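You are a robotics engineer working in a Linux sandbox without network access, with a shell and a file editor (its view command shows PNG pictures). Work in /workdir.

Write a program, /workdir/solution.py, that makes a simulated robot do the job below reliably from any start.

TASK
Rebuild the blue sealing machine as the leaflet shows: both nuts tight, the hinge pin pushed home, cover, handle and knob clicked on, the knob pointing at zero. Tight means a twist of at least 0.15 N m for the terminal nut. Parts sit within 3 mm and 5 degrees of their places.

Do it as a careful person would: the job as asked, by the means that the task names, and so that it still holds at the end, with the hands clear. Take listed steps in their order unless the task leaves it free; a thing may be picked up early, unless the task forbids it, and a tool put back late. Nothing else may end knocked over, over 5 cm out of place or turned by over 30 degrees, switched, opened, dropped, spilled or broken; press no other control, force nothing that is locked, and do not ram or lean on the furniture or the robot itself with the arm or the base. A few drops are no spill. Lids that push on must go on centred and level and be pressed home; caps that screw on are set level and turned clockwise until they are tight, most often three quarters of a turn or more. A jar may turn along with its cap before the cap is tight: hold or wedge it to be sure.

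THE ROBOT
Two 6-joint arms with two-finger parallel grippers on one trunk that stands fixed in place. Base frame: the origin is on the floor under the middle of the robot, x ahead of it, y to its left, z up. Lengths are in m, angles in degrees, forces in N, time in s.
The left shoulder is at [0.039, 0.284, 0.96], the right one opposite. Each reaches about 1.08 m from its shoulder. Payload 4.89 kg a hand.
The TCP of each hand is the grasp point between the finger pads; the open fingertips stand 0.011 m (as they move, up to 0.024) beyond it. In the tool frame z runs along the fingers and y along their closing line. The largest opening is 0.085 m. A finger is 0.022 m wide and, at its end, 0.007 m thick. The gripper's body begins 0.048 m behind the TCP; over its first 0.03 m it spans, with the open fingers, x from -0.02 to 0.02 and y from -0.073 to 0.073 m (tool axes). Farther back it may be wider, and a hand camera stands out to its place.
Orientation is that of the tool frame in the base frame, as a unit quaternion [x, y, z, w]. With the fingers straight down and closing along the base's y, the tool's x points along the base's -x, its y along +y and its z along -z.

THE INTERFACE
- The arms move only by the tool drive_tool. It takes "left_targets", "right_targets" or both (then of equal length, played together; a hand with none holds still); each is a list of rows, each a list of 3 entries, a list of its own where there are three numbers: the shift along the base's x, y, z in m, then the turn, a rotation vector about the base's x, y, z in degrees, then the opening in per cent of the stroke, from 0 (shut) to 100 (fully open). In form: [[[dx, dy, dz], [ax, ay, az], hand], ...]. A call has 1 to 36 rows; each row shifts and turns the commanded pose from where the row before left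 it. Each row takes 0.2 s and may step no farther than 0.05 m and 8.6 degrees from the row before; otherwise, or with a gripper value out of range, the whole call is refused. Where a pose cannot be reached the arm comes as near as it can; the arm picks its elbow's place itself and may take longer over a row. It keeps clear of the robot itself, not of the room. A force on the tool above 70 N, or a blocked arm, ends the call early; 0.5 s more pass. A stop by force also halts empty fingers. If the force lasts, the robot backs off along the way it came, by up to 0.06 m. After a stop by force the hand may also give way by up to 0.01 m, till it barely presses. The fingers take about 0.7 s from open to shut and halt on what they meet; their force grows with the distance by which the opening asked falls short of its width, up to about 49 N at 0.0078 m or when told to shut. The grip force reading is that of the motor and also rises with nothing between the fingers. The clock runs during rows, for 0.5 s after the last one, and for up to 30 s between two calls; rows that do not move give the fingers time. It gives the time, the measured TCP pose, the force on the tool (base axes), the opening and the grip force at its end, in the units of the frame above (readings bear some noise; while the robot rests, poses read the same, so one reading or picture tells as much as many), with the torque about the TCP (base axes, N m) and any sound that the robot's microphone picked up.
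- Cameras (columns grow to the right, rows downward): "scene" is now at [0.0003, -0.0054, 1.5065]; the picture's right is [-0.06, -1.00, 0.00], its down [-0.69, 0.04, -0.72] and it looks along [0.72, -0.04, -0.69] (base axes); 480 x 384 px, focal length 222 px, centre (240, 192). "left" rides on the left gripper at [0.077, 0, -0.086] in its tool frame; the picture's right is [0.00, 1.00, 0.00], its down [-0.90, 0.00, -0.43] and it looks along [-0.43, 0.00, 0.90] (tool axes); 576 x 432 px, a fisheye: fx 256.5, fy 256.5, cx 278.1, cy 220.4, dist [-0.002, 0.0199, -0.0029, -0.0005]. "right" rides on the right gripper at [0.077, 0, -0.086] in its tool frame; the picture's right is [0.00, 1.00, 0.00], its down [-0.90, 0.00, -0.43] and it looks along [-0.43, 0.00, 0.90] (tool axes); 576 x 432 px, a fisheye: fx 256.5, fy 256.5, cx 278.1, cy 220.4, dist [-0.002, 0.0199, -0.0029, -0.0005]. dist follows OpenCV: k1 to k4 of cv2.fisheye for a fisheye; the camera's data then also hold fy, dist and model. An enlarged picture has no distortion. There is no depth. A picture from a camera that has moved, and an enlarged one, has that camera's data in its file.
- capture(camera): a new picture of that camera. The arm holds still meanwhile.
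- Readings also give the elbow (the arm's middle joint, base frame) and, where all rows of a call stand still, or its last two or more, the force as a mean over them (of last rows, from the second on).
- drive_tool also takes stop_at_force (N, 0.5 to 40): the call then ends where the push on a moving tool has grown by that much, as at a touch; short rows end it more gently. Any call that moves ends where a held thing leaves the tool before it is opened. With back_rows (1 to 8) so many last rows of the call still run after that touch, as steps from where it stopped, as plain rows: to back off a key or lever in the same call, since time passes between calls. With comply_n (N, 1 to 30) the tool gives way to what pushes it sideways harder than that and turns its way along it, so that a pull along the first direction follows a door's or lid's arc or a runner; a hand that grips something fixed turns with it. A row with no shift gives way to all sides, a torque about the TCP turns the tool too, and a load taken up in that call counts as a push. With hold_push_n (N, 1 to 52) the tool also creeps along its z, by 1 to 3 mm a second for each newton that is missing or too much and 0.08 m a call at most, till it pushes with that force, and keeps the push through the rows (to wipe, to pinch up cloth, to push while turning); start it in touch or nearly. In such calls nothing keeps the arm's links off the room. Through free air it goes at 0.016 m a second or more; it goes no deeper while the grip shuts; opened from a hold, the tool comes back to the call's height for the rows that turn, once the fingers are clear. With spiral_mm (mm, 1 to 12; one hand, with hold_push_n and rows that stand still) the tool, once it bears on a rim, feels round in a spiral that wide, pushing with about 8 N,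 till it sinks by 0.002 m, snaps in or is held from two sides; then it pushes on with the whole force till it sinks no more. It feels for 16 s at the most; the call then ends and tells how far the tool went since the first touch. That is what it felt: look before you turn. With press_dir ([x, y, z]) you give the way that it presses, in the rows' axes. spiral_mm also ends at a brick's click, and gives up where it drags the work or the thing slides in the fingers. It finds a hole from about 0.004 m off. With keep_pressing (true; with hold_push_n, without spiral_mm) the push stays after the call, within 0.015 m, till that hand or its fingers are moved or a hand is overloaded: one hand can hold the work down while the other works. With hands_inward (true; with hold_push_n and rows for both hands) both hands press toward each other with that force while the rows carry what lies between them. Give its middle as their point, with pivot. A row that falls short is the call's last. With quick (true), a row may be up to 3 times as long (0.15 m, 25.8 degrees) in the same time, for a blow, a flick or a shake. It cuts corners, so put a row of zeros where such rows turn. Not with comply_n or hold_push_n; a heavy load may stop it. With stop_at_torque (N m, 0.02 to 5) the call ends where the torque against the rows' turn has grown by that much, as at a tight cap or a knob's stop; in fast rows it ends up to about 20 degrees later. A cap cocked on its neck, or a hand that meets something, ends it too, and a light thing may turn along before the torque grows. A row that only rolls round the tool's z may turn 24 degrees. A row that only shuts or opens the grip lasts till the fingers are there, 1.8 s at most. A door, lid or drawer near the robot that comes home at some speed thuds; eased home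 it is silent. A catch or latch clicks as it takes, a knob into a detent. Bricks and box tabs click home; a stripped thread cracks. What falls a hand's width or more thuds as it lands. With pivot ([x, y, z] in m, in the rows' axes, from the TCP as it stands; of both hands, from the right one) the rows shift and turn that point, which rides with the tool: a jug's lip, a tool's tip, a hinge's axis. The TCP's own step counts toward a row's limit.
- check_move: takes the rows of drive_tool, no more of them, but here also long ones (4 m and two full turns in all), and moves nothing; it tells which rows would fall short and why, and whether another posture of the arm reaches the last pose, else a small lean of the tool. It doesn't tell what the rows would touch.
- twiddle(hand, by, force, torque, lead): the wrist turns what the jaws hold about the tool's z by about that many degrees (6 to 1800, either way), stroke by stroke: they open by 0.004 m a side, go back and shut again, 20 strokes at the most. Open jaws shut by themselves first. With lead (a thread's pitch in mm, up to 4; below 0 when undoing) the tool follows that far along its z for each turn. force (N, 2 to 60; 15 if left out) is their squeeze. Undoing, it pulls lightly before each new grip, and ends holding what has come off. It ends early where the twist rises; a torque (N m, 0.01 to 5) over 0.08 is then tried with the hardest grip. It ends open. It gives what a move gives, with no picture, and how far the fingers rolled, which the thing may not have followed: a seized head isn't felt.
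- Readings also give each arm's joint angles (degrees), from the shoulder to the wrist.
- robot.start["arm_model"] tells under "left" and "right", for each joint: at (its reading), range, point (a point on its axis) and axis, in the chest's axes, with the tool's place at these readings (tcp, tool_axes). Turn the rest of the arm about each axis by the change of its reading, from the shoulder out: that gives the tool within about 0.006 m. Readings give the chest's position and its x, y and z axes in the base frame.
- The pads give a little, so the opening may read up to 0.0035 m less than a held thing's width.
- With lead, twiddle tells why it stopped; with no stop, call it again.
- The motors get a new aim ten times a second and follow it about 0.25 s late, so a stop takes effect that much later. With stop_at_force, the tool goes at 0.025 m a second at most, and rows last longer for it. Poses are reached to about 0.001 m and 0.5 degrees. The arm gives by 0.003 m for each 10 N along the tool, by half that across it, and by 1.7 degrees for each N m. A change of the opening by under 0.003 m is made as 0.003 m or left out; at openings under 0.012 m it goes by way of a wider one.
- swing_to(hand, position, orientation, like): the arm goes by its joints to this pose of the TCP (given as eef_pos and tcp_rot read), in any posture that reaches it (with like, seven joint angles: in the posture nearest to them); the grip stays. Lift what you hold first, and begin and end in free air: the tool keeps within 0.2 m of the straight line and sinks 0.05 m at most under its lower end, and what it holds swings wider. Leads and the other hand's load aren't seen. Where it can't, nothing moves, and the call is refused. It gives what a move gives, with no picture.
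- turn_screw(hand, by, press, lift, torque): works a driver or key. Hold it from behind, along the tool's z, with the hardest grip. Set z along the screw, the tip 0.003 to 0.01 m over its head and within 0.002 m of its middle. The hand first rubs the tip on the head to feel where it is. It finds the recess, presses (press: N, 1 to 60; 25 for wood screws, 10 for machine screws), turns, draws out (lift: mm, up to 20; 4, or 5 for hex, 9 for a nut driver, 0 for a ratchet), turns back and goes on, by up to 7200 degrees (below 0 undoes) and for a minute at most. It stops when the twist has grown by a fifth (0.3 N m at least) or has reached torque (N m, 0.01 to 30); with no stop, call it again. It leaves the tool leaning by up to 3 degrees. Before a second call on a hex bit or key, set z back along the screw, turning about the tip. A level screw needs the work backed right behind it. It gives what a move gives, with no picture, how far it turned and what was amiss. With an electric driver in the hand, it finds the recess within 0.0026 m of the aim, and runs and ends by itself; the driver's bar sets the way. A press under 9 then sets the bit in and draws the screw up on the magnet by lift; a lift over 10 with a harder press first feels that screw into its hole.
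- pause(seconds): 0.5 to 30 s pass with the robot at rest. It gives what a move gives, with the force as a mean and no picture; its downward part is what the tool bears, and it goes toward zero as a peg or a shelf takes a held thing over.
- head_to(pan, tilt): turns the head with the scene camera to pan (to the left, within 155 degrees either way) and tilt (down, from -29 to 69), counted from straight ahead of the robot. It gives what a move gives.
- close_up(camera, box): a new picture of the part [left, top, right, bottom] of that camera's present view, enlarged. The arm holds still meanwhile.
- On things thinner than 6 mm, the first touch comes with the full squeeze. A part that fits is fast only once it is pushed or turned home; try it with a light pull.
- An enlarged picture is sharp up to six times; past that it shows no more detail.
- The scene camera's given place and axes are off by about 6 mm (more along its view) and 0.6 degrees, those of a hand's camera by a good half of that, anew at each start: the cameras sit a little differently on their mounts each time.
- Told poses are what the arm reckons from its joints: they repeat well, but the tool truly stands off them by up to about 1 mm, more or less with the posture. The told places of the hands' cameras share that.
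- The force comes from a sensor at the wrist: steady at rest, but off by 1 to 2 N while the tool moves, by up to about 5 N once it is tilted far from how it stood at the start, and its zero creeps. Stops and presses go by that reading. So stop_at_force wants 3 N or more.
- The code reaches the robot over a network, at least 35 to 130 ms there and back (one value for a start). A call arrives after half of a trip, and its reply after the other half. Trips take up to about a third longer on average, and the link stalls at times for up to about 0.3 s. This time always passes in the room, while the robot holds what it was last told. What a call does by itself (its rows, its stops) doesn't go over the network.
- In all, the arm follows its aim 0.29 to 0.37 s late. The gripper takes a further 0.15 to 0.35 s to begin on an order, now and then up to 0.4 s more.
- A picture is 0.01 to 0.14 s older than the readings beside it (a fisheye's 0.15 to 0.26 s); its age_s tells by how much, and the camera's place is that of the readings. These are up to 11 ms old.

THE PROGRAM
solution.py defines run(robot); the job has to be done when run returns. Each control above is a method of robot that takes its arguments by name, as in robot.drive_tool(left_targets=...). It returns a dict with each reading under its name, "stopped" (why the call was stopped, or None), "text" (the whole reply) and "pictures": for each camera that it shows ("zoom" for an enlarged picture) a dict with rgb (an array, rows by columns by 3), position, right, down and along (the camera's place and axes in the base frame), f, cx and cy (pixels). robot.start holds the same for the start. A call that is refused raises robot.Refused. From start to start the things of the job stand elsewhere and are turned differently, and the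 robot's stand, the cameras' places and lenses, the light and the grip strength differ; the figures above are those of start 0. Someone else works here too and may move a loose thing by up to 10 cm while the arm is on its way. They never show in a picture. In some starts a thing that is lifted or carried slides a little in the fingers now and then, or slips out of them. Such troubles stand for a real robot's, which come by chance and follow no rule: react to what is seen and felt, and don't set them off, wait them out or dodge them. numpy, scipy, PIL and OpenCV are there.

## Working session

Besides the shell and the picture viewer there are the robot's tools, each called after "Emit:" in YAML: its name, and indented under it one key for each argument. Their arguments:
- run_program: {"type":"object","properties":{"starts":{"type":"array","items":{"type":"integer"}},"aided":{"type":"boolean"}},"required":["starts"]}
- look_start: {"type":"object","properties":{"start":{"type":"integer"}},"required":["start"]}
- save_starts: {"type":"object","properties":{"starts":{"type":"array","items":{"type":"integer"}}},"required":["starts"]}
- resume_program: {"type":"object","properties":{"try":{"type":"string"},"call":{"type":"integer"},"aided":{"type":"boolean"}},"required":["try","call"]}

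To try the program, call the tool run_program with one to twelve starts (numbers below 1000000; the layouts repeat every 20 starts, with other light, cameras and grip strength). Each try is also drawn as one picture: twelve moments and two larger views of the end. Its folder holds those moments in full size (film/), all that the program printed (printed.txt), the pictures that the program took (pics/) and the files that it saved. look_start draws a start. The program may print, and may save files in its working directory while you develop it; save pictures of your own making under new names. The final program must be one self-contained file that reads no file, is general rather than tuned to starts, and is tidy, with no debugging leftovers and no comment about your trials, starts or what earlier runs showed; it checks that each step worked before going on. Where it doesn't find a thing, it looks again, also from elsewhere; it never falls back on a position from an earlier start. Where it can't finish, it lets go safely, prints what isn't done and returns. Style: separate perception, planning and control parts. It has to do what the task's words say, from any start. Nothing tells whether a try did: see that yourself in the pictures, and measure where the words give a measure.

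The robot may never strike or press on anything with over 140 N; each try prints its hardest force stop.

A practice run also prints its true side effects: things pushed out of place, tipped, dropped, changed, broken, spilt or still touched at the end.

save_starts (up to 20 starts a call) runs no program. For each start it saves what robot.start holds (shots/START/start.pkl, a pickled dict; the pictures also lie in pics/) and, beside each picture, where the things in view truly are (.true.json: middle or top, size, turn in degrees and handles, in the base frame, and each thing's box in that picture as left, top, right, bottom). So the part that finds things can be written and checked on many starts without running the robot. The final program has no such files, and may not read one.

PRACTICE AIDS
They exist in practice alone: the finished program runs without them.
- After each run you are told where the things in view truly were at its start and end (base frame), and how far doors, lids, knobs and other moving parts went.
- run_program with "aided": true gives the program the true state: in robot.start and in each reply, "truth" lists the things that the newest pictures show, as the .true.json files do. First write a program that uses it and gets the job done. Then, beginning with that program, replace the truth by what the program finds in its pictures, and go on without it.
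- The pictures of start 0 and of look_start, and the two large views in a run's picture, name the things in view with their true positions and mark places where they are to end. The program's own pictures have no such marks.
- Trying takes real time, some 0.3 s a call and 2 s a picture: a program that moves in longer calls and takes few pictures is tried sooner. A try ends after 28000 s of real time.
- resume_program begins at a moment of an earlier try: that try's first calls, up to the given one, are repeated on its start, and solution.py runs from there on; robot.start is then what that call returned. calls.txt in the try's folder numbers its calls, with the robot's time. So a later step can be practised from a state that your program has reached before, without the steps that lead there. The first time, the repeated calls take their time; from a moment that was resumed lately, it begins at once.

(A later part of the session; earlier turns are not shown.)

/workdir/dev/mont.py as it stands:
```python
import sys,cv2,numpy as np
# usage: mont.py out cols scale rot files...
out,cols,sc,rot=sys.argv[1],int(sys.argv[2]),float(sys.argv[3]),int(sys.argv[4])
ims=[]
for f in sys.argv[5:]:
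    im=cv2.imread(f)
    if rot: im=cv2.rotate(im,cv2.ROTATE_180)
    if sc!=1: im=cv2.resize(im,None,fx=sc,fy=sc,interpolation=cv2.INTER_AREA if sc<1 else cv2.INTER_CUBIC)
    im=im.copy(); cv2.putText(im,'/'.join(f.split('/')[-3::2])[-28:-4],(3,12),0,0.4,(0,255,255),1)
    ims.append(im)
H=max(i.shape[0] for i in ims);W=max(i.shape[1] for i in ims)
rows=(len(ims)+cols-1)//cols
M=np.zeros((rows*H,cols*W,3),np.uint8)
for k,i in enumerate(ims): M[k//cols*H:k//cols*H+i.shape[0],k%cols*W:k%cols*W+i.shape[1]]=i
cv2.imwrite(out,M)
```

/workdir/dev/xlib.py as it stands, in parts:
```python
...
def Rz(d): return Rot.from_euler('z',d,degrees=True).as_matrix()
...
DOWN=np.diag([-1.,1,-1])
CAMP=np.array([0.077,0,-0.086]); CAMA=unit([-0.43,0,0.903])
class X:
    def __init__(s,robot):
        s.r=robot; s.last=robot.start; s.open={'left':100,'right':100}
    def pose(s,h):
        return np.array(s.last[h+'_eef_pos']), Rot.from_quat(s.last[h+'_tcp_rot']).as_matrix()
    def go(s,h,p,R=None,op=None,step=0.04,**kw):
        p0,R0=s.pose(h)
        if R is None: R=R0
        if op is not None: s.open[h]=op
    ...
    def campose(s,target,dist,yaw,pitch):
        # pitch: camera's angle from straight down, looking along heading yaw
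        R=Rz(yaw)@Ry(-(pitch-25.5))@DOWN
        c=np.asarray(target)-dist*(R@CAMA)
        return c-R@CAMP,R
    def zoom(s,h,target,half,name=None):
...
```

View /tmp/m.png

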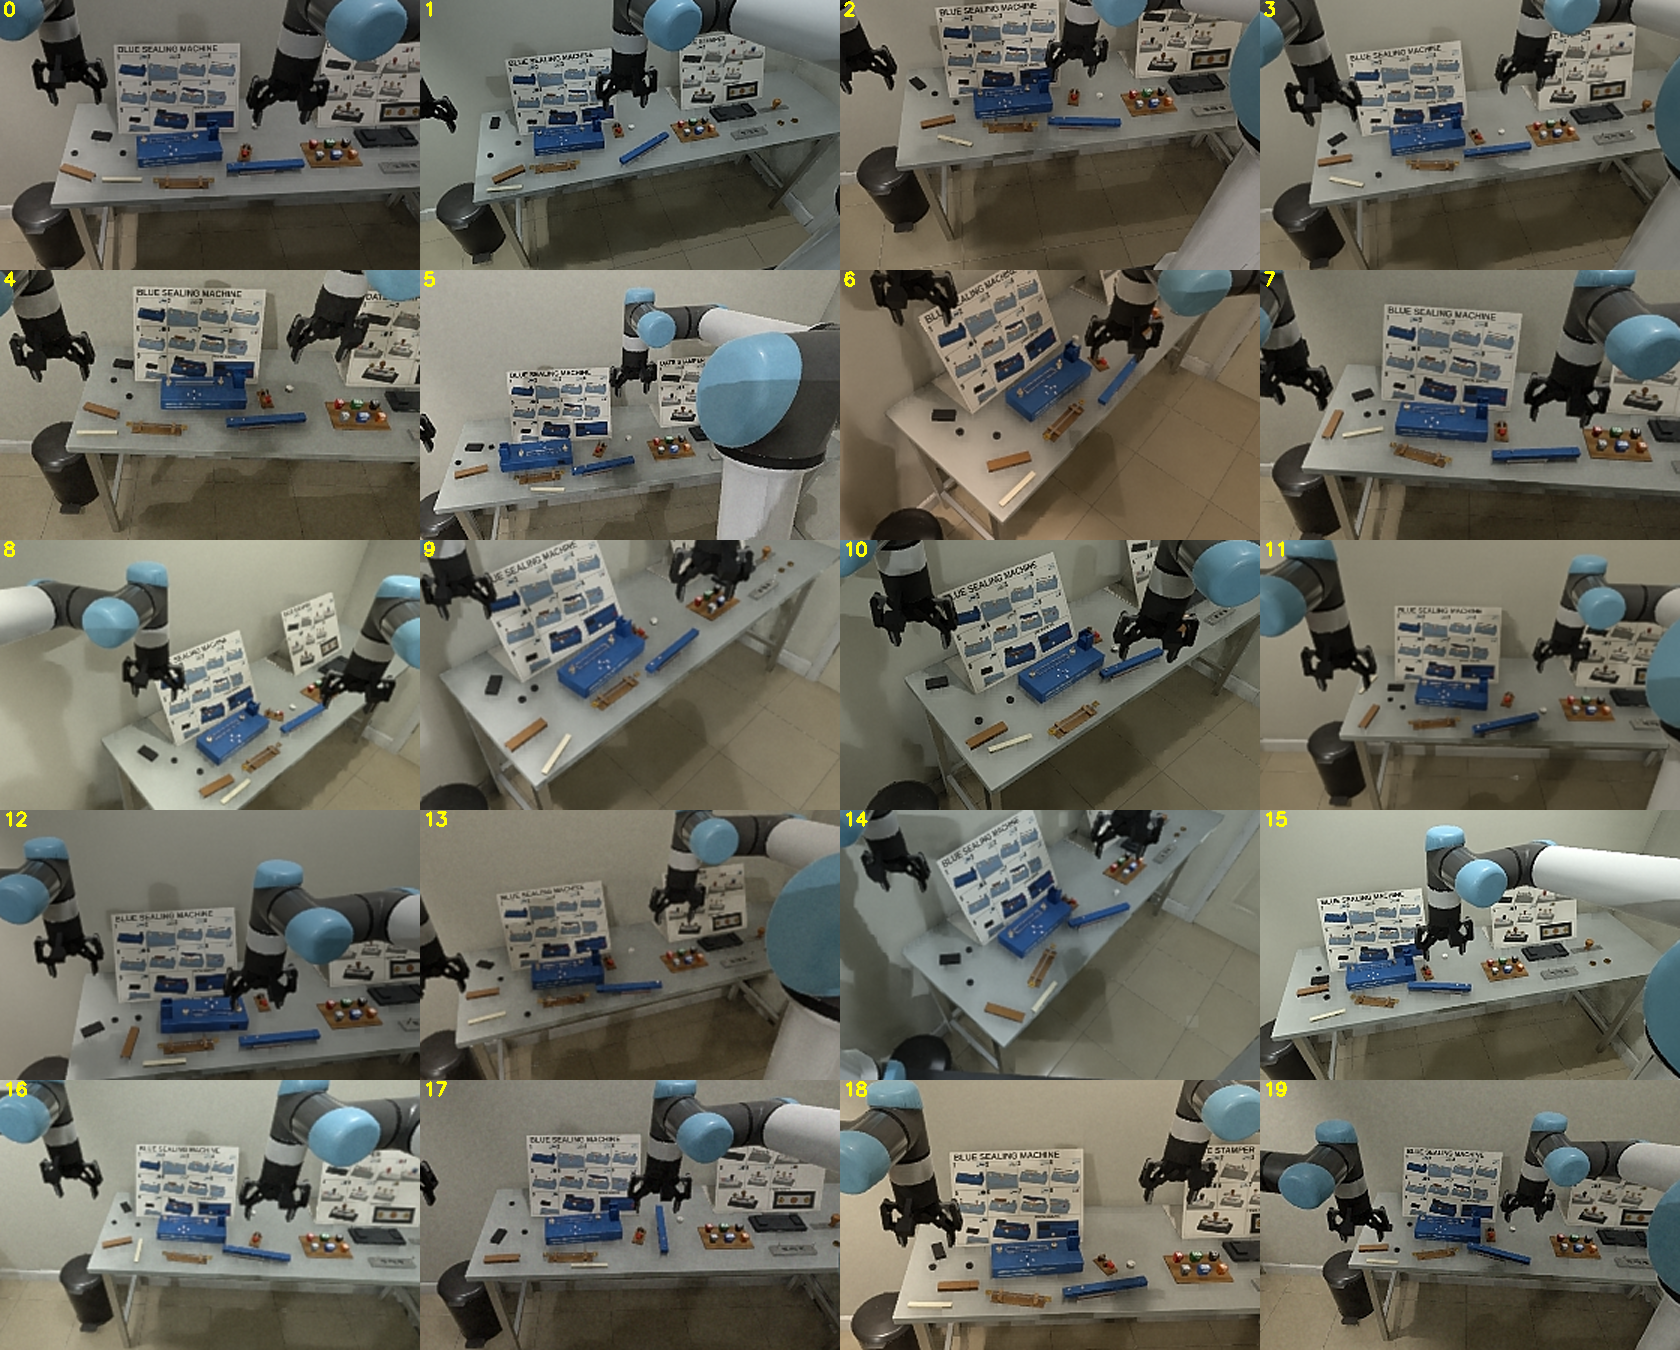

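```bash
mkdir -p /workdir/src; cd /workdir
cat > src/a_geometry.py <<'E'
import itertools
from dataclasses import dataclass, field

import cv2
import numpy as np
from scipy.spatial.transform import Rotation

MM = 0.001
HANDS = ("left", "right")
X, Y, Z = np.eye(3)


# ======================================================================
# Geometry: a pose is a 4 x 4 matrix, lengths are in m, angles in degrees
# ======================================================================

def unit(v):
    v = np.asarray(v, float)
    return v / np.maximum(np.linalg.norm(v, axis=-1, keepdims=True), 1e-12)


def pose(position=(0, 0, 0), rotation=None):
    matrix = np.eye(4)
    matrix[:3, 3] = position
    if rotation is not None:
        matrix[:3, :3] = rotation
    return matrix


def shift(x=0.0, y=0.0, z=0.0):
    return pose((x, y, z))


def turn(axis, degrees):
    return pose(rotation=cv2.Rodrigues(np.radians(degrees) * np.asarray(axis, float))[0])


def inverse(matrix):
    return pose(-matrix[:3, :3].T @ matrix[:3, 3], matrix[:3, :3].T)


def apply(matrix, points):
    return np.asarray(points, float) @ matrix[:3, :3].T + matrix[:3, 3]


def nudge(step):
    """The pose of a small step: a shift in m, then a rotation vector in radians."""
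    return pose(step[:3], cv2.Rodrigues(np.asarray(step[3:], float))[0])


def step_of(matrix):
    """The reverse of nudge."""
    return np.r_[matrix[:3, 3], Rotation.from_matrix(matrix[:3, :3]).as_rotvec()]


def apart(a, b):
    """The distance and the angle between two poses."""
    step = step_of(inverse(a) @ b)
    return np.linalg.norm(step[:3]), np.degrees(np.linalg.norm(step[3:]))


def heading(matrix):
    return np.degrees(np.arctan2(matrix[1, 0], matrix[0, 0]))


def wrap(degrees):
    return (degrees + 180.0) % 360.0 - 180.0


def moved(matrix, offset):
    """The same pose shifted along the base's axes."""
    return pose(offset) @ matrix


E
cat > dev/kin.py <<'E'
class Kinematics:
    """Closed-form joint angles of one arm, elbow up and wrist as at the start."""

    def __init__(self, start, hand):
        model = start["arm_model"][hand]
        points = np.array(model["point"]) + start["chest position"]
        axes = np.array(model["axis"])
        tcp = np.array(model["tcp"]) + start["chest position"]
        across = axes[1]
        in_plane = lambda v: np.linalg.norm(v - (v @ across) * across)
        self.base = points[0]
        self.side = -axes[0][2]
        self.upper = in_plane(points[3] - points[1])
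        self.fore = in_plane(points[4] - points[3])
        self.offset = (points[5] - self.base) @ across
        self.neck = abs((tcp - points[5]) @ axes[5])
        self.hand = abs((tcp - points[5]) @ axes[6])
        self.limits = np.delete(np.array(model["range"]), 2, axis=0)

    def solve(self, tool):
        along = tool[:3, 2]
        wrist = tool[:3, 3] - self.hand * along - self.base
        radius = np.hypot(wrist[0], wrist[1])
        if radius < 2 * abs(self.offset):
            return None
        pan = np.arctan2(wrist[1], wrist[0]) - np.arcsin(self.offset / radius)
        ahead = np.array([np.cos(pan), np.sin(pan), 0.0])
        across = np.array([-ahead[1], ahead[0], 0.0])
        neck = unit(np.cross(along, across))
        end = wrist - self.neck * neck
        out, up = end @ ahead, end[2]
        cosine = (out ** 2 + up ** 2 - self.upper ** 2 - self.fore ** 2) / (2 * self.upper * self.fore)
        if abs(cosine) >= 1:
            return None
        elbow = np.arccos(cosine)
        lift = np.arctan2(out, up) - np.arctan2(self.fore * np.sin(elbow), self.upper + self.fore * cosine)
        pitch = lift + elbow + np.pi / 2 - np.arctan2(neck @ ahead, neck[2])
        swing = np.arccos(self.side * (along @ across))
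        roll = self.side * np.arctan2(-(tool[:3, 1] @ neck), -(tool[:3, 0] @ neck))
        return np.degrees([-self.side * pan, lift, elbow, pitch, swing, roll])
E
cat > dev/e3.py <<'E'
def run(robot):
    x=X_(robot); log=[]
    K={h:Kinematics(robot.start,h) for h in HANDS}
    T={t['name']:t for t in robot.start['truth']}
    b=T['sealing machine body']; B=np.array(b['centre']); B[2]=0.73; RB=Rz(b['yaw'])
    L=lambda *v: B+RB@np.array(v)
    park={'left':[0.35,0.45,1.1],'right':[0.4,-0.5,1.1]}
    x.go('right',park['right'])
    for h in HANDS:
        for pitch,yaw,d in [(25,45,0.25),(25,90,0.25),(25,135,0.25),(10,100,0.25),(45,100,0.25),(45,45,0.22),(5,45,0.25),(25,45,0.36),(25,0,0.25),(25,-45,0.25),(45,-30,0.25),(5,-30,0.25)]:
            p,R=x.campose(L(0,0,0.06),d,yaw,pitch)
            q=K[h].solve(pose(p,R))
            if q is None or q[2]<15: print('skip',h,pitch,yaw); continue
            x.go(h,p,R); x.last=r=robot.pause(seconds=0.6)
            print(np.round(q,1),r[h+'_joint angles'])
            for v,hw in [((0,0,0.06),0.15),((-0.075,0.0,0.06),0.065),((0.09,0.01,0.07),0.065)]:
                o=x.zoom(h,L(*v),hw)
                log.append(dict(hand=h,what='body',pic=o['pictures']['zoom'],pos=r[h+'_eef_pos'],quat=r[h+'_tcp_rot'],q=r[h+'_joint angles'],gap=r[h+'_finger_gap']))
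            o=robot.capture(camera=h)
            log.append(dict(hand=h,what='full',pic=o['pictures'][h],pos=r[h+'_eef_pos'],quat=r[h+'_tcp_rot'],q=r[h+'_joint angles'],gap=r[h+'_finger_gap']))
        x.go(h,x.pose(h)[0]+[0,0,0.08]); x.go(h,park[h],DOWN)
    pickle.dump((T,log),open('log.pkl','wb'))
E
sed -i 's/^class X:/class X_:/; s/; print(name,box,o\[.text.\])//' dev/xlib.py
cat dev/xlib.py src/a_geometry.py dev/kin.py dev/e3.py > solution.py
```

```text
(no output)
```

Emit:
run_program:
  starts: [14]
  aided: true

```text
start 14: the program ran to its end; ended at 93 s after 149 calls; force stops 0; side effects: none; picture: runs/005_start14/film.png
truly, at the start (base frame, m): sealing machine body middle [0.676, -0.016, 0.781], turned -39.0 degrees; insulating bar middle [0.406, -0.048, 0.736], turned -34.0 degrees; heating strip middle [0.514, -0.041, 0.748], turned -23.0 degrees; pressing arm middle [0.734, -0.239, 0.751], turned -65.0 degrees; hinge pin middle [0.813, -0.135, 0.755], turned -40.0 degrees; terminal nut middle [0.442, 0.181, 0.736], turned 2.0 degrees; terminal nut middle [0.567, 0.205, 0.736], turned -140.0 degrees; strip cover middle [0.347, 0.067, 0.738], turned -105.0 degrees; arm handle middle [0.528, 0.26, 0.737], turned 99.0 degrees; timer knob middle [0.877, -0.322, 0.738], turned 126.0 degrees; strip rest middle [0.514, -0.041, 0.738], turned -23.0 degrees; leaflet middle [0.812, 0.106, 0.863], turned -38.0 degrees; pin rest middle [0.814, -0.135, 0.743], turned -40.0 degrees
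truly, at the end (base frame, m): sealing machine body middle [0.676, -0.016, 0.781], turned -39.0 degrees; insulating bar middle [0.406, -0.048, 0.736], turned -34.0 degrees; heating strip middle [0.514, -0.041, 0.748], turned -23.0 degrees; pressing arm middle [0.734, -0.239, 0.751], turned -65.0 degrees; hinge pin middle [0.813, -0.135, 0.755], turned -40.0 degrees; terminal nut middle [0.442, 0.181, 0.736], turned 2.0 degrees; terminal nut middle [0.567, 0.205, 0.736], turned -140.0 degrees; strip cover middle [0.347, 0.067, 0.738], turned -105.0 degrees; arm handle middle [0.528, 0.26, 0.737], turned 99.0 degrees; timer knob middle [0.877, -0.322, 0.738], turned 126.0 degrees
[ 27.   38.6  69.2 107.6  90.5  72. ] [27.0, 38.7, 0.0, 69.0, 107.5, 89.5, 72.1]
[ 26.9  41.5  64.2 106.   90.4 116.9] [27.0, 41.5, 0.0, 64.4, 106.2, 89.6, 117.0]
[ 25.7  43.1  61.5 105.1  90.2 160.7] [25.8, 43.2, 0.0, 61.4, 105.2, 89.9, 160.7]
[ 20.2  33.7  80.6 122.2 103.4 121.1] [20.3, 33.7, 0.0, 80.6, 122.2, 76.8, 121.3]
[ 33.7  61.4  28.6  76.2  76.  135.4] [33.6, 61.2, 0.0, 29.1, 76.7, 103.6, 135.4]
[ 35.2  40.9  74.6 118.9  70.8  79.6] [35.3, 40.8, 0.0, 74.7, 118.8, 109.5, 79.5]
[ 17.7  42.9  61.3  94.5 108.1  61.2] [17.8, 42.9, 0.0, 61.3, 94.7, 72.0, 61.3]
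[30.5 34.9 60.4 95.2 90.5 75.5] [30.5, 35.0, 0.0, 60.3, 95.0, 89.7, 75.7]
[ 26.   36.1  73.3 109.   90.2  26. ] [26.0, 36.4, 0.0, 72.8, 108.3, 89.9, 25.9]
[ 24.3  35.5  74.3 109.4  89.8 -20.7] [24.3, 35.5, 0.0, 74.4, 109.6, 90.1, -20.7]
[ 23.7  24.9 102.6 146.9  92.1  -5.9] [23.7, 24.9, 0.0, 102.8, 147.2, 88.0, -5.8]
[25.7 58.8 29.3 67.6 88.5 -4.1] [25.6, 58.5, 0.0, 29.7, 67.9, 91.0, -4.3]
[ 21.9  33.1  78.2 110.9  89.8 -23.1] [21.9, 33.1, 0.0, 78.2, 110.8, 90.2, -23.0]
[ 20.8  34.8  75.6 110.2  89.5 -69.2] [20.6, 34.8, 0.0, 75.6, 110.2, 90.2, -69.4]
[  20.8   37.6   71.   108.8   89.5 -114.2] [20.7, 37.3, 0.0, 71.7, 109.6, 90.4, -114.2]
[ 28.2  41.1  64.5 100.6  75.3 -71.2] [28.2, 41.2, 0.0, 64.4, 100.5, 104.9, -71.2]
[ 10.1  32.5  84.7 117.1 109.5 -89.9] [10.1, 32.5, 0.0, 84.6, 116.9, 70.4, -89.9]
[ 17.9  27.  102.6 147.1  98.8 -25.8] [17.7, 27.1, 0.0, 102.5, 147.1, 80.9, -26.0]
[ 25.5  53.9  38.8  73.3  83.3 -18.3] [25.6, 53.6, 0.0, 39.5, 73.8, 96.9, -18.0]
[ 20.3  23.2  78.3 101.   89.8 -24.7] [20.3, 23.3, 0.0, 78.1, 100.6, 90.2, -25.0]
[ 23.6  33.7  77.4 110.6  90.2  23.6] [23.7, 33.5, 0.0, 77.7, 111.1, 90.0, 24.1]
[ 24.8  36.   73.5 109.4  90.5  69.8] [24.7, 36.2, 0.0, 73.4, 109.3, 89.4, 69.5]
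[ 33.7  32.5  87.2 128.6  72.6  62.4] [33.7, 32.5, 0.0, 87.1, 128.3, 107.2, 62.5]
[ 16.7  44.5  57.3  87.4 104.8  44.8] [16.7, 44.4, 0.0, 57.6, 87.6, 75.3, 44.9]
```

```bash
cd /workdir; sed -i 's/np.arccos(self.side \* (along @ across))/np.arccos(-self.side * (along @ across))/' dev/kin.py; ls runs/005_start14 | head; python3 - <<'E'
import pickle,numpy as np
from scipy.spatial.transform import Rotation as Rot
T,log=pickle.load(open('runs/005_start14/log.pkl','rb'))
np.set_printoptions(suppress=True,precision=2,linewidth=200)
for l in log:
    if l['what']!='full': continue
    p=l['pic']; R=Rot.from_quat(l['quat']).as_matrix(); C=np.c_[p['right'],p['down'],p['along']]
    print(l['hand'],1000*R.T@(p['position']-l['pos']),Rot.from_matrix(R.T@C).as_euler('zyx',degrees=True),l['gap'])
for l in log[:3]: print({k:v for k,v in l['pic'].items() if k!='rgb'},l['pic']['rgb'].shape)
print({k:v for k,v in log[3]['pic'].items() if k!='rgb'})
E
```

```text
calls.txt
film
film.png
log.pkl
pics
printed.txt
solution.py
left [ 76.8   -0.78 -85.64] [ 89.97 -25.5    0.14] 0.0852
left [ 76.73  -1.04 -85.65] [ 89.96 -25.42   0.05] 0.0852
left [ 76.59  -1.18 -85.74] [ 89.83 -25.37  -0.11] 0.0852
left [ 76.47  -0.83 -85.59] [ 89.97 -25.36   0.02] 0.0852
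left [ 76.56  -0.83 -85.75] [ 89.98 -25.46   0.04] 0.0852
left [ 76.48  -0.84 -85.62] [ 89.93 -25.59   0.07] 0.0852
left [ 76.63  -1.14 -85.75] [ 90.08 -25.47   0.07] 0.0852
left [ 76.79  -0.84 -85.74] [ 89.97 -25.52   0.05] 0.0852
left [ 76.71  -1.01 -85.94] [ 89.97 -25.57   0.03] 0.0852
left [ 76.86  -0.78 -85.58] [ 90.   -25.71  -0.02] 0.0852
left [ 76.32  -0.71 -85.63] [ 90.   -25.62   0.08] 0.0852
left [ 76.2   -1.11 -85.75] [ 89.99 -25.62   0.01] 0.0852
right [ 76.17  -1.08 -86.68] [ 90.05 -25.53   0.16] 0.0852
right [ 76.25  -1.35 -86.99] [ 89.96 -25.34   0.15] 0.0852
right [ 76.28  -0.88 -87.01] [ 90.06 -25.33   0.13] 0.0852
right [ 76.29  -1.24 -86.83] [ 89.94 -25.38   0.07] 0.0852
right [ 76.38  -1.38 -87.09] [ 90.02 -25.43   0.08] 0.0852
right [ 76.32  -1.04 -87.15] [ 89.97 -25.49   0.07] 0.0852
right [ 76.37  -1.16 -86.9 ] [ 90.   -25.5    0.12] 0.0852
right [ 76.22  -1.32 -86.61] [ 89.94 -25.5    0.06] 0.0852
right [ 76.1   -1.13 -87.  ] [ 89.97 -25.55   0.02] 0.0852
right [ 76.19  -1.22 -86.94] [ 90.   -25.56  -0.06] 0.0852
right [ 76.48  -0.98 -86.71] [ 89.99 -25.65   0.1 ] 0.0852
right [ 76.4   -1.07 -87.04] [ 90.02 -25.57  -0.04] 0.0852
{'position': array([ 0.6 , -0.09,  1.02]), 'right': array([-0.71,  0.71, -0.  ]), 'down': array([0.64, 0.64, 0.42]), 'along': array([ 0.3 ,  0.3 , -0.91]), 'f': 389.9, 'cx': 289.4, 'cy': 289.8, 'age_s': 0.192} (576, 576, 3)
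{'position': array([ 0.6 , -0.09,  1.02]), 'right': array([-0.71,  0.71, -0.  ]), 'down': array([0.64, 0.64, 0.42]), 'along': array([ 0.3 ,  0.3 , -0.91]), 'f': 1005.5, 'cx': -39.1, 'cy': 323.5, 'age_s': 0.206} (576, 576, 3)
{'position': array([ 0.6 , -0.09,  1.02]), 'right': array([-0.71,  0.71, -0.  ]), 'down': array([0.64, 0.64, 0.42]), 'along': array([ 0.3 ,  0.3 , -0.91]), 'f': 981.7, 'cx': 672.3, 'cy': 195.0, 'age_s': 0.186} (576, 576, 3)
{'position': array([ 0.6 , -0.09,  1.02]), 'right': array([-0.71,  0.71, -0.  ]), 'down': array([0.64, 0.64, 0.42]), 'along': array([ 0.3 ,  0.3 , -0.91]), 'f': 256.5, 'cx': 278.1, 'cy': 220.4, 'fy': 256.5, 'dist': array([-0.  ,  0.02, -0.  , -0.  ]), 'model': 'fisheye', 'age_s': 0.21}
```

```bash
cd /workdir; cat > src/b_solids.py <<'E'
# ======================================================================
# Shapes: boxes and cylinders, their outlines and what a ray meets
# ======================================================================

@dataclass
class Solid:
    """A box, or a cylinder along its own z. Its edges count in a fit by their weight."""
    round: bool
    at: np.ndarray
    half: np.ndarray
    paint: str
    bevel: float = 0.0
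    weight: float = 1.0

    def placed(self, frame, weight=None):
        return Solid(self.round, frame @ self.at, self.half, self.paint, self.bevel,
                     self.weight if weight is None else weight)

    def distance(self, points):
        """Signed distance of points from the surface."""
        local = (points - self.at[:3, 3]) @ self.at[:3, :3]
        if self.round:
            out = np.stack([np.hypot(local[..., 0], local[..., 1]) - self.half[0],
                            np.abs(local[..., 2]) - self.half[2]], -1)
        else:
            out = np.abs(local) - self.half
        return np.linalg.norm(np.maximum(out, 0), axis=-1) + np.minimum(out.max(-1), 0)

    def hit(self, eye, rays):
        """How far each ray goes until it enters (inf if never), and by which face."""
        start = (eye - self.at[:3, 3]) @ self.at[:3, :3]
        way = rays @ self.at[:3, :3]
        way = np.where(np.abs(way) < 1e-9, 1e-9, way)
        middle, spread = -start / way, self.half / np.abs(way)
        near, far = middle - spread, middle + spread
        if self.round:
            a = way[:, 0] ** 2 + way[:, 1] ** 2
            b = way[:, :2] @ start[:2]
            square = b * b - a * (start[:2] @ start[:2] - self.half[0] ** 2)
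            root = np.sqrt(np.maximum(square, 0))
            near[:, :2] = np.where(square > 0, (-b - root) / a, np.inf)[:, None]
            far[:, :2] = ((-b + root) / a)[:, None]
        enter = near.max(1)
        return np.where((enter < far.min(1)) & (enter > 0), enter, np.inf), near.argmax(1)

    def edges(self, eye, spacing):
        """Points, with tangents, on the edges that face the eye."""
        eye = (eye - self.at[:3, 3]) @ self.at[:3, :3]
        core = self.half - self.bevel
        lines = []
        if self.round:
            count = int(np.clip(2 * np.pi * core[0] / spacing, 20, 90))
            angle = (np.arange(count) + 0.5) * 2 * np.pi / count
            out = np.c_[np.cos(angle), np.sin(angle), 0 * angle]
            for sign in (-1, 1):
                lines.append((out * core[0] + sign * core[2] * Z, np.cross(Z, out), out, sign * Z + 0 * out))
            away = np.hypot(eye[0], eye[1])
            if away > self.half[0] and core[2] > MM:
                along = _spaced(core[2], spacing)[:, None] * Z
                for sign in (-1, 1):
                    angle = np.arctan2(eye[1], eye[0]) + sign * np.arccos(self.half[0] / away)
                    sides = [np.array([np.cos(angle + a), np.sin(angle + a), 0]) + 0 * along for a in (-0.5, 0, 0.5)]
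                    lines.append((along + sides[1] * core[0], Z + 0 * along, sides[0], sides[2]))
        else:
            for k, (a, b, c) in enumerate(((X, Y, Z), (Y, Z, X), (Z, X, Y))):
                along = _spaced(core[k], spacing)[:, None] * a
                for s, t in itertools.product((-1, 1), repeat=2):
                    lines.append((along + (s * b + t * c) * core, a + 0 * along, s * b + 0 * along, t * c + 0 * along))
        points, tangents, first, second = (np.concatenate(column) for column in zip(*lines))
        sight = eye - points
        seen = [(face * sight).sum(1) > self.bevel for face in (first, second)]
        rim = seen[0] != seen[1]
        keep = rim | (seen[0] & seen[1] & (self.bevel < 0.8 * MM))
        corner = unit(first + second)
        side = unit(np.cross(tangents, sight))
        side *= np.sign((side * corner).sum(1))[:, None]
        points = points + self.bevel * np.where(rim[:, None], side, corner)
        return apply(self.at, points[keep]), tangents[keep] @ self.at[:3, :3].T


def _spaced(half, spacing):
    count = int(np.clip(2 * half / spacing, 0 if half < MM else 2, 60))
    return ((np.arange(count) + 0.5) / max(count, 1) * 2 - 1) * half


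def box(x, y, z, paint, bevel=0.0, weight=1.0):
    """A box from its spans in mm."""
    spans = np.array([x, y, z], float) * MM
    return Solid(False, pose(spans.mean(1)), np.abs(spans[:, 1] - spans[:, 0]) / 2, paint, bevel * MM, weight)


def post(x, y, z, diameter, paint, bevel=0.0, weight=1.0):
    """An upright cylinder, in mm."""
    half = np.array([diameter, diameter, z[1] - z[0]]) * MM / 2
    return Solid(True, shift(x * MM, y * MM, np.mean(z) * MM), half, paint, bevel * MM, weight)


def rod(x, y, z, diameter, paint, bevel=0.0, weight=1.0):
    """A cylinder that lies along y, in mm."""
    half = np.array([diameter, diameter, y[1] - y[0]]) * MM / 2
    return Solid(True, shift(x * MM, np.mean(y) * MM, z * MM) @ turn(X, -90), half, paint, bevel * MM, weight)


def placed(solids, frame, weight=None):
    return [solid.placed(frame, weight) for solid in solids]


def cast(solids, eye, rays):
    """For each ray: the distance to the first solid, that solid's number (-1 for none) and its face."""
    depth = np.full(len(rays), np.inf)
    index = np.full(len(rays), -1)
    face = np.zeros(len(rays), int)
    for number, solid in enumerate(solids):
        reach, side = solid.hit(eye, rays)
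        nearer = reach < depth - 1e-6
        depth[nearer], index[nearer], face[nearer] = reach[nearer], number, side[nearer]
    return depth, index, face


@dataclass
class Outline:
    """Visible edge points of a shape, in the shape's frame."""
    points: np.ndarray
    tangents: np.ndarray
    weights: np.ndarray
    owners: np.ndarray


def outline(solids, eye, spacing, others=()):
    """The edges of solids that the eye sees, where the others do not hide them."""
    rows = []
    for number, solid in enumerate(solids):
        if solid.weight > 0:
            points, tangents = solid.edges(eye, spacing)
            rows.append((points, tangents, np.full(len(points), solid.weight), np.full(len(points), number)))
    points, tangents, weights, owners = (np.concatenate(column) for column in zip(*rows))
    sight = points - eye
    reach = np.linalg.norm(sight, axis=1)
    side = unit(np.cross(tangents, sight))
    scene = list(solids) + list(others)
    paints = np.array([solid.paint for solid in scene] + [""])
    slack = np.array([solid.bevel for solid in solids])[owners] * 3 + 2 * MM
    (depth_a, solid_a, face_a), (depth_b, solid_b, face_b) = (
        cast(scene, eye, unit(sight + sign * 0.25 * MM * side)) for sign in (-1, 1))
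    own = (solid_a == owners) | (solid_b == owners)
    nearest = np.minimum(depth_a, depth_b)
    level = np.abs(np.minimum(depth_a, 9) - np.minimum(depth_b, 9)) < 2 * MM
    seam = (paints[solid_a] == paints[solid_b]) & (face_a == face_b) & level & (solid_a != solid_b)
    keep = own & (nearest > reach - slack) & ~seam
    return Outline(points[keep], tangents[keep], weights[keep], owners[keep])


E
cat > dev/t0.py <<'E'
import pickle,sys
exec(open('/workdir/src/a_geometry.py').read()); exec(open('/workdir/src/b_solids.py').read())
np.set_printoptions(suppress=True,precision=2,linewidth=200)
T,log=pickle.load(open('/workdir/runs/005_start14/log.pkl','rb'))
def proj(p,P):
    v=(P-p['position'])@np.c_[p['right'],p['down'],p['along']]
    return v[...,:2]/v[...,2:]*p['f']+[p['cx'],p['cy']]
b=T['sealing machine body']; B=shift(b['centre'][0],b['centre'][1],0.73)@turn(Z,b['yaw'])
out=[]
for k in (0,20):
  p=log[k]['pic']
  gx,gy=np.meshgrid(np.arange(-150,150,0.25),np.arange(70,-70,-0.25))
  uv=proj(p,apply(B,np.stack([gx,gy,0*gx+45],-1)*MM)).astype(np.float32)
  im=cv2.remap(p['rgb'],uv[...,0],uv[...,1],cv2.INTER_CUBIC)
  for x in range(-150,150,10):
    cv2.line(im,((x+150)*4,0),((x+150)*4,12),(255,255,0)); cv2.putText(im,str(x),((x+150)*4-10,24),0,0.35,(255,255,0))
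  for y in range(-70,70,10):
    cv2.line(im,(0,(70-y)*4),(12,(70-y)*4),(255,255,0)); cv2.putText(im,str(y),(14,(70-y)*4+4),0,0.35,(255,255,0))
  out.append(im)
cv2.imwrite('/tmp/m.png',np.vstack(out)[...,::-1])
E
python3 dev/t0.py
```

```text
(no output)
```

View /tmp/m.png

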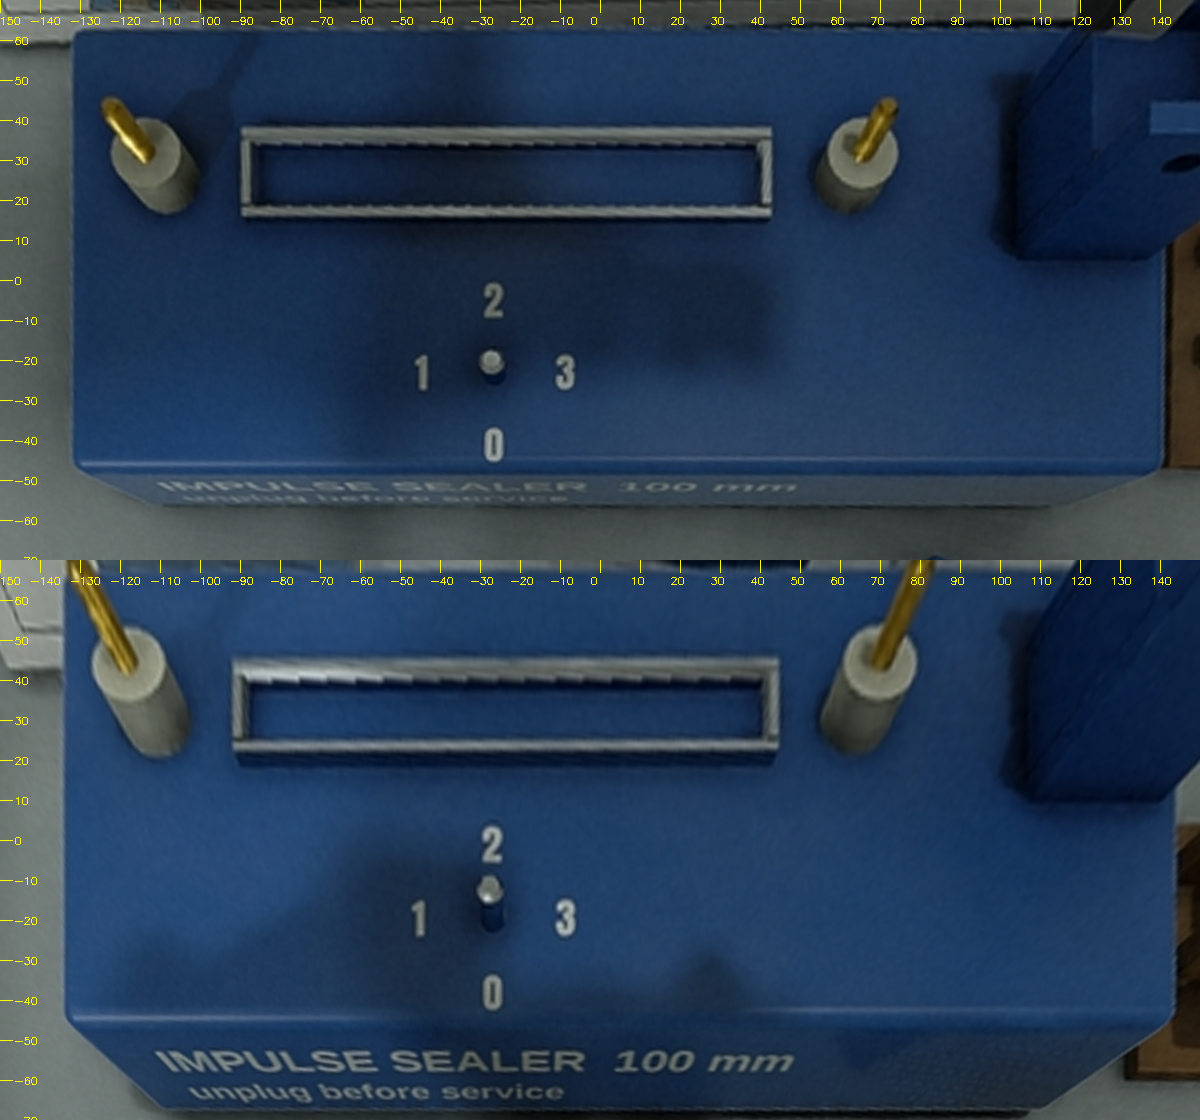

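```bash
cd /workdir; cat > src/d_fit.py <<'E'
# ======================================================================
# Perception: pictures, and the fit of a shape's edges to them
# ======================================================================

class View:
    """A picture with its camera's pose, and the solids that may stand in front of what is sought."""

    def __init__(self, picture, correction=None, blinds=()):
        self.rgb = np.asarray(picture["rgb"])
        axes = np.c_[picture["right"], picture["down"], picture["along"]]
        self.told = pose(picture["position"], Rotation.from_matrix(axes).as_matrix())
        self.camera = self.told if correction is None else self.told @ correction
        self.focal = float(picture["f"])
        self.centre = np.array([picture["cx"], picture["cy"]], float)
        self.lens = picture.get("dist") if picture.get("model") == "fisheye" else None
        self.size = np.array(self.rgb.shape[1::-1])
        self.blinds = list(blinds)
        self._tones = {}

    @property
    def eye(self):
        return self.camera[:3, 3]

    def project(self, points):
        return project(self.camera, self.focal, self.centre, self.lens, points)

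    def shows(self, pixels, margin=2):
        return ((pixels > margin) & (pixels < self.size - 1 - margin)).all(-1)

    def pixel_size(self, point):
        return np.linalg.norm(point - self.eye) / self.focal

    def tones(self, blur):
        """Lightness and two colour channels, scaled so that shade counts less than paint."""
        if blur not in self._tones:
            light = np.log(cv2.GaussianBlur(self.rgb.astype(np.float32), (0, 0), blur) + 25)
            mix = np.array([[0.33, 0.34, 0.33], [0.8, 0.0, -0.8], [-0.5, 1.0, -0.5]], np.float32)
            self._tones[blur] = cv2.transform(light, mix)
        return self._tones[blur]


def project(camera, focal, centre, lens, points):
    local = (np.asarray(points) - camera[:3, 3]) @ camera[:3, :3]
    if lens is None:
        return local[..., :2] / np.maximum(local[..., 2:], 1e-4) * focal + centre - 0.5
    radius = np.maximum(np.linalg.norm(local[..., :2], axis=-1, keepdims=True), 1e-9)
    angle = np.arctan2(radius, local[..., 2:])
    bent = angle * (1 + sum(k * angle ** (2 * n + 2) for n, k in enumerate(lens)))
    return local[..., :2] / radius * bent * focal + centre - 0.5


def sample(image, pixels):
    """The image's values at an array of pixel positions."""
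    flat = np.asarray(pixels, np.float32).reshape(-1, 2)
    width = 4096
    grid = np.resize(flat, (-(-len(flat) // width), width, 2))
    values = cv2.remap(image, grid, None, cv2.INTER_LINEAR, borderMode=cv2.BORDER_REPLICATE)
    return values.reshape((-1,) + image.shape[2:])[:len(flat)].reshape(pixels.shape[:-1] + image.shape[2:])


@dataclass
class Matches:
    """Edge points of a shape, each paired with the edge found across it in one view."""
    view: View
    points: np.ndarray
    normals: np.ndarray
    found: np.ndarray
    weights: np.ndarray
    worth: np.ndarray
    owners: np.ndarray

    def errors(self, at):
        """How far each point lies from its found edge, in pixels."""
        return ((self.view.project(apply(at, self.points)) - self.found) * self.normals).sum(1)

    def slopes(self, at):
        """The errors' change for a step of the shape in its own frame."""
        errors = self.errors(at)
        return np.stack([(self.errors(at @ nudge(step)) - errors) / 1e-5 for step in np.eye(6) * 1e-5], 1)


def seen_outline(view, solids, at, spacing=7):
    """A shape's outline in a view, with the pixels of its points and their normals there."""
    back = inverse(at)
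    edges = outline(solids, apply(back, view.eye), spacing * view.pixel_size(at[:3, 3]), placed(view.blinds, back))
    pixels = view.project(apply(at, edges.points))
    along = unit(view.project(apply(at, edges.points + 1e-4 * edges.tangents)) - pixels)
    return edges, pixels, np.c_[-along[:, 1], along[:, 0]]


def match_edges(view, solids, at, reach):
    """Look across every visible edge point, as far as reach (m), for an edge in the picture."""
    edges, pixels, normals = seen_outline(view, solids, at)
    inside = view.shows(pixels, 4)
    pixels, normals = pixels[inside], normals[inside]
    span = float(np.clip(reach / view.pixel_size(at[:3, 3]), 2.5, 40))
    offsets = np.arange(-np.ceil(span) - 2, np.ceil(span) + 3)
    along = np.c_[normals[:, 1], -normals[:, 0]]
    line = pixels[:, None] + offsets[:, None] * normals[:, None]
    if not len(line):
        return Matches(view, edges.points[:0], normals, pixels, np.zeros(0), np.zeros(0), edges.owners[:0])
    tones = view.tones(0.8 if span < 8 else 1.4)
    profile = sum(sample(tones, line + slide * along[:, None]) for slide in (-2, 0, 2)) / 3
    rise = np.linalg.norm(profile[:, 2:] - profile[:, :-2], axis=2) / 2
    before, here, after = rise[:, :-2], rise[:, 1:-1], rise[:, 2:]
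    offsets = offsets[2:-2]
    merit = np.where((here >= before) & (here > after), np.sqrt(here), 0) * np.exp(-(offsets / span) ** 2)
    pick = np.arange(len(line)), merit.argmax(1)
    bend = np.minimum(before[pick] - 2 * here[pick] + after[pick], -1e-9)
    across = offsets[pick[1]] + np.clip(0.5 * (before[pick] - after[pick]) / bend, -0.5, 0.5)
    clarity = np.clip((here[pick] - 0.008) / 0.02, 0, 1) * (merit[pick] > 0)
    worth = edges.weights[inside]
    return Matches(view, edges.points[inside], normals, pixels + across[:, None] * normals,
                   clarity * worth, worth, edges.owners[inside])


@dataclass
class Fit:
    """A fitted pose, the share of the outline that was found in place, and the pose's information matrix."""
    at: np.ndarray
    support: float
    count: float
    information: np.ndarray


def spread(shifts, turns):
    """The information matrix of a pose known to these deviations (mm, degrees) in its own frame."""
    deviations = np.r_[np.broadcast_to(shifts, 3) * MM, np.radians(np.broadcast_to(turns, 3))]
    return np.diag(1 / deviations ** 2)


def fit_shape(views, solids, start, belief, reaches=(3 * MM, 1.5 * MM, 0.7 * MM, 0.4 * MM), expected=None):
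    """Move a shape until its edges lie on those of the views. belief ties it to the expected pose."""
    at, expected = start, start if expected is None else expected
    information, support, count = belief, 0.0, 0.0
    for reach in reaches:
        batches = [match_edges(view, solids, at, reach) for view in views]
        for narrowing in (1.0, 0.7, 0.5, 0.4):
            information = belief.copy()
            pull = belief @ step_of(inverse(at) @ expected)
            support = count = 0.0
            for matches in batches:
                pixel = matches.view.pixel_size(at[:3, 3])
                scale = max(narrowing * reach / pixel, 1.2)
                errors, slopes = matches.errors(at), matches.slopes(at)
                weights = matches.weights * np.maximum(1 - (errors / (1.6 * scale)) ** 2, 0) ** 2
                support += weights.sum()
                count += matches.worth.sum()
                weights = weights / (4 * scale ** 2)
                information += slopes.T @ (slopes * weights[:, None])
                pull -= slopes.T @ (errors * weights)
            at = at @ nudge(np.linalg.solve(information, pull))
    return Fit(at, support / max(count, 1e-9), count, information)


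E
cat > dev/common.py <<'E'
import pickle,sys,glob,json,time,os
for f in sorted(glob.glob('/workdir/src/*.py')): exec(compile(open(f).read(),f,'exec'))
np.set_printoptions(suppress=True,precision=2,linewidth=200)
def overlay(view,solids,at,sc=1,im=None,col=(255,0,0)):
    if im is None: im=cv2.resize(view.rgb,None,fx=sc,fy=sc,interpolation=cv2.INTER_CUBIC)
    e,px,n=seen_outline(view,solids,at,5)
    for p,w in zip(px,e.weights):
        if np.abs(p).max()<5000: cv2.circle(im,tuple(np.round(((p+.5)*sc-.5)*16).astype(int)),12,col if w>=.5 else (255,255,0),-1,cv2.LINE_AA,4)
    return im
def show(ims,cols,name='/tmp/m.png',sc=1):
    H=max(i.shape[0] for i in ims);W=max(i.shape[1] for i in ims)
    M=np.zeros(((len(ims)+cols-1)//cols*H,cols*W,3),np.uint8)
    for k,i in enumerate(ims): M[k//cols*H:k//cols*H+i.shape[0],k%cols*W:k%cols*W+i.shape[1]]=i
    if sc!=1: M=cv2.resize(M,None,fx=sc,fy=sc,interpolation=cv2.INTER_AREA)
    cv2.imwrite(name,M[...,::-1])
def loadpic(f):
    p=json.load(open(f[:-4]+'.json')); p['rgb']=cv2.imread(f)[...,::-1].copy(); return p
E
cat > dev/t1.py <<'E'
exec(open('/workdir/dev/common.py').read())
T,log=pickle.load(open('/workdir/runs/005_start14/log.pkl','rb'))
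b=T['sealing machine body']; B=shift(b['centre'][0],b['centre'][1],0.73)@turn(Z,b['yaw'])
x0,y0,t=-27,15,50
body=[box((-135,135),(-55,55),(0,t),'blue',3,0.5),
 box((x0-64,x0+64),(y0-10.5,y0-8),(t,t+4),'steel'),box((x0-64,x0+64),(y0+8,y0+10.5),(t,t+4),'steel'),
 box((x0-64,x0-61),(y0-8,y0+8),(t,t+4),'steel'),box((x0+61,x0+64),(y0-8,y0+8),(t,t+4),'steel'),
 post(x0-84,y0,(t,t+12),16,'white'),post(x0+84,y0,(t,t+12),16,'white'),
 post(x0-84,y0,(t+12,t+32),5,'brass',1),post(x0+84,y0,(t+12,t+32),5,'brass',1),
 post(-30,-28,(t,t+9),6,'steel',.7),
 box((100,130),(y0-19,y0-14),(t,103),'blue',.5),box((100,130),(y0+14,y0+19),(t,103),'blue',.5),
 box((100,130),(y0-14,y0+14),(t,82),'blue',.5)]
ims=[]
for k in (0,20,21,22,48,50):
    v=View(log[k]['pic']); t0=time.time()
    F=fit_shape([View(log[k//4*4]['pic'])],body,B,spread(10,1),(8*MM,5*MM,3*MM,2*MM,1*MM))
    print(k,step_of(inverse(B)@F.at)*np.r_[[1000]*3,[57.3]*3],F.support,F.count,time.time()-t0)
    ims.append(overlay(v,body,F.at))
show(ims,3)
E
python3 dev/t1.py
```

```text
0 [ 3.98  8.25 -0.22  0.45 -0.8  -0.46] 0.5526861369927544 456.0 0.06760978698730469
20 [ 3.43  6.51  2.13 -0.88 -0.26 -0.28] 0.5719409789019301 426.5 0.05914735794067383
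21 [ 3.43  6.51  2.13 -0.88 -0.26 -0.28] 0.5719409789019301 426.5 0.0577235221862793
22 [ 3.43  6.51  2.13 -0.88 -0.26 -0.28] 0.5719409789019301 426.5 0.05778932571411133
48 [ 0.61  2.04  0.82  0.01 -0.53 -0.79] 0.5381853031446132 456.0 0.05941009521484375
50 [ 0.61  2.04  0.82  0.01 -0.53 -0.79] 0.5381853031446132 456.0 0.05928826332092285
```

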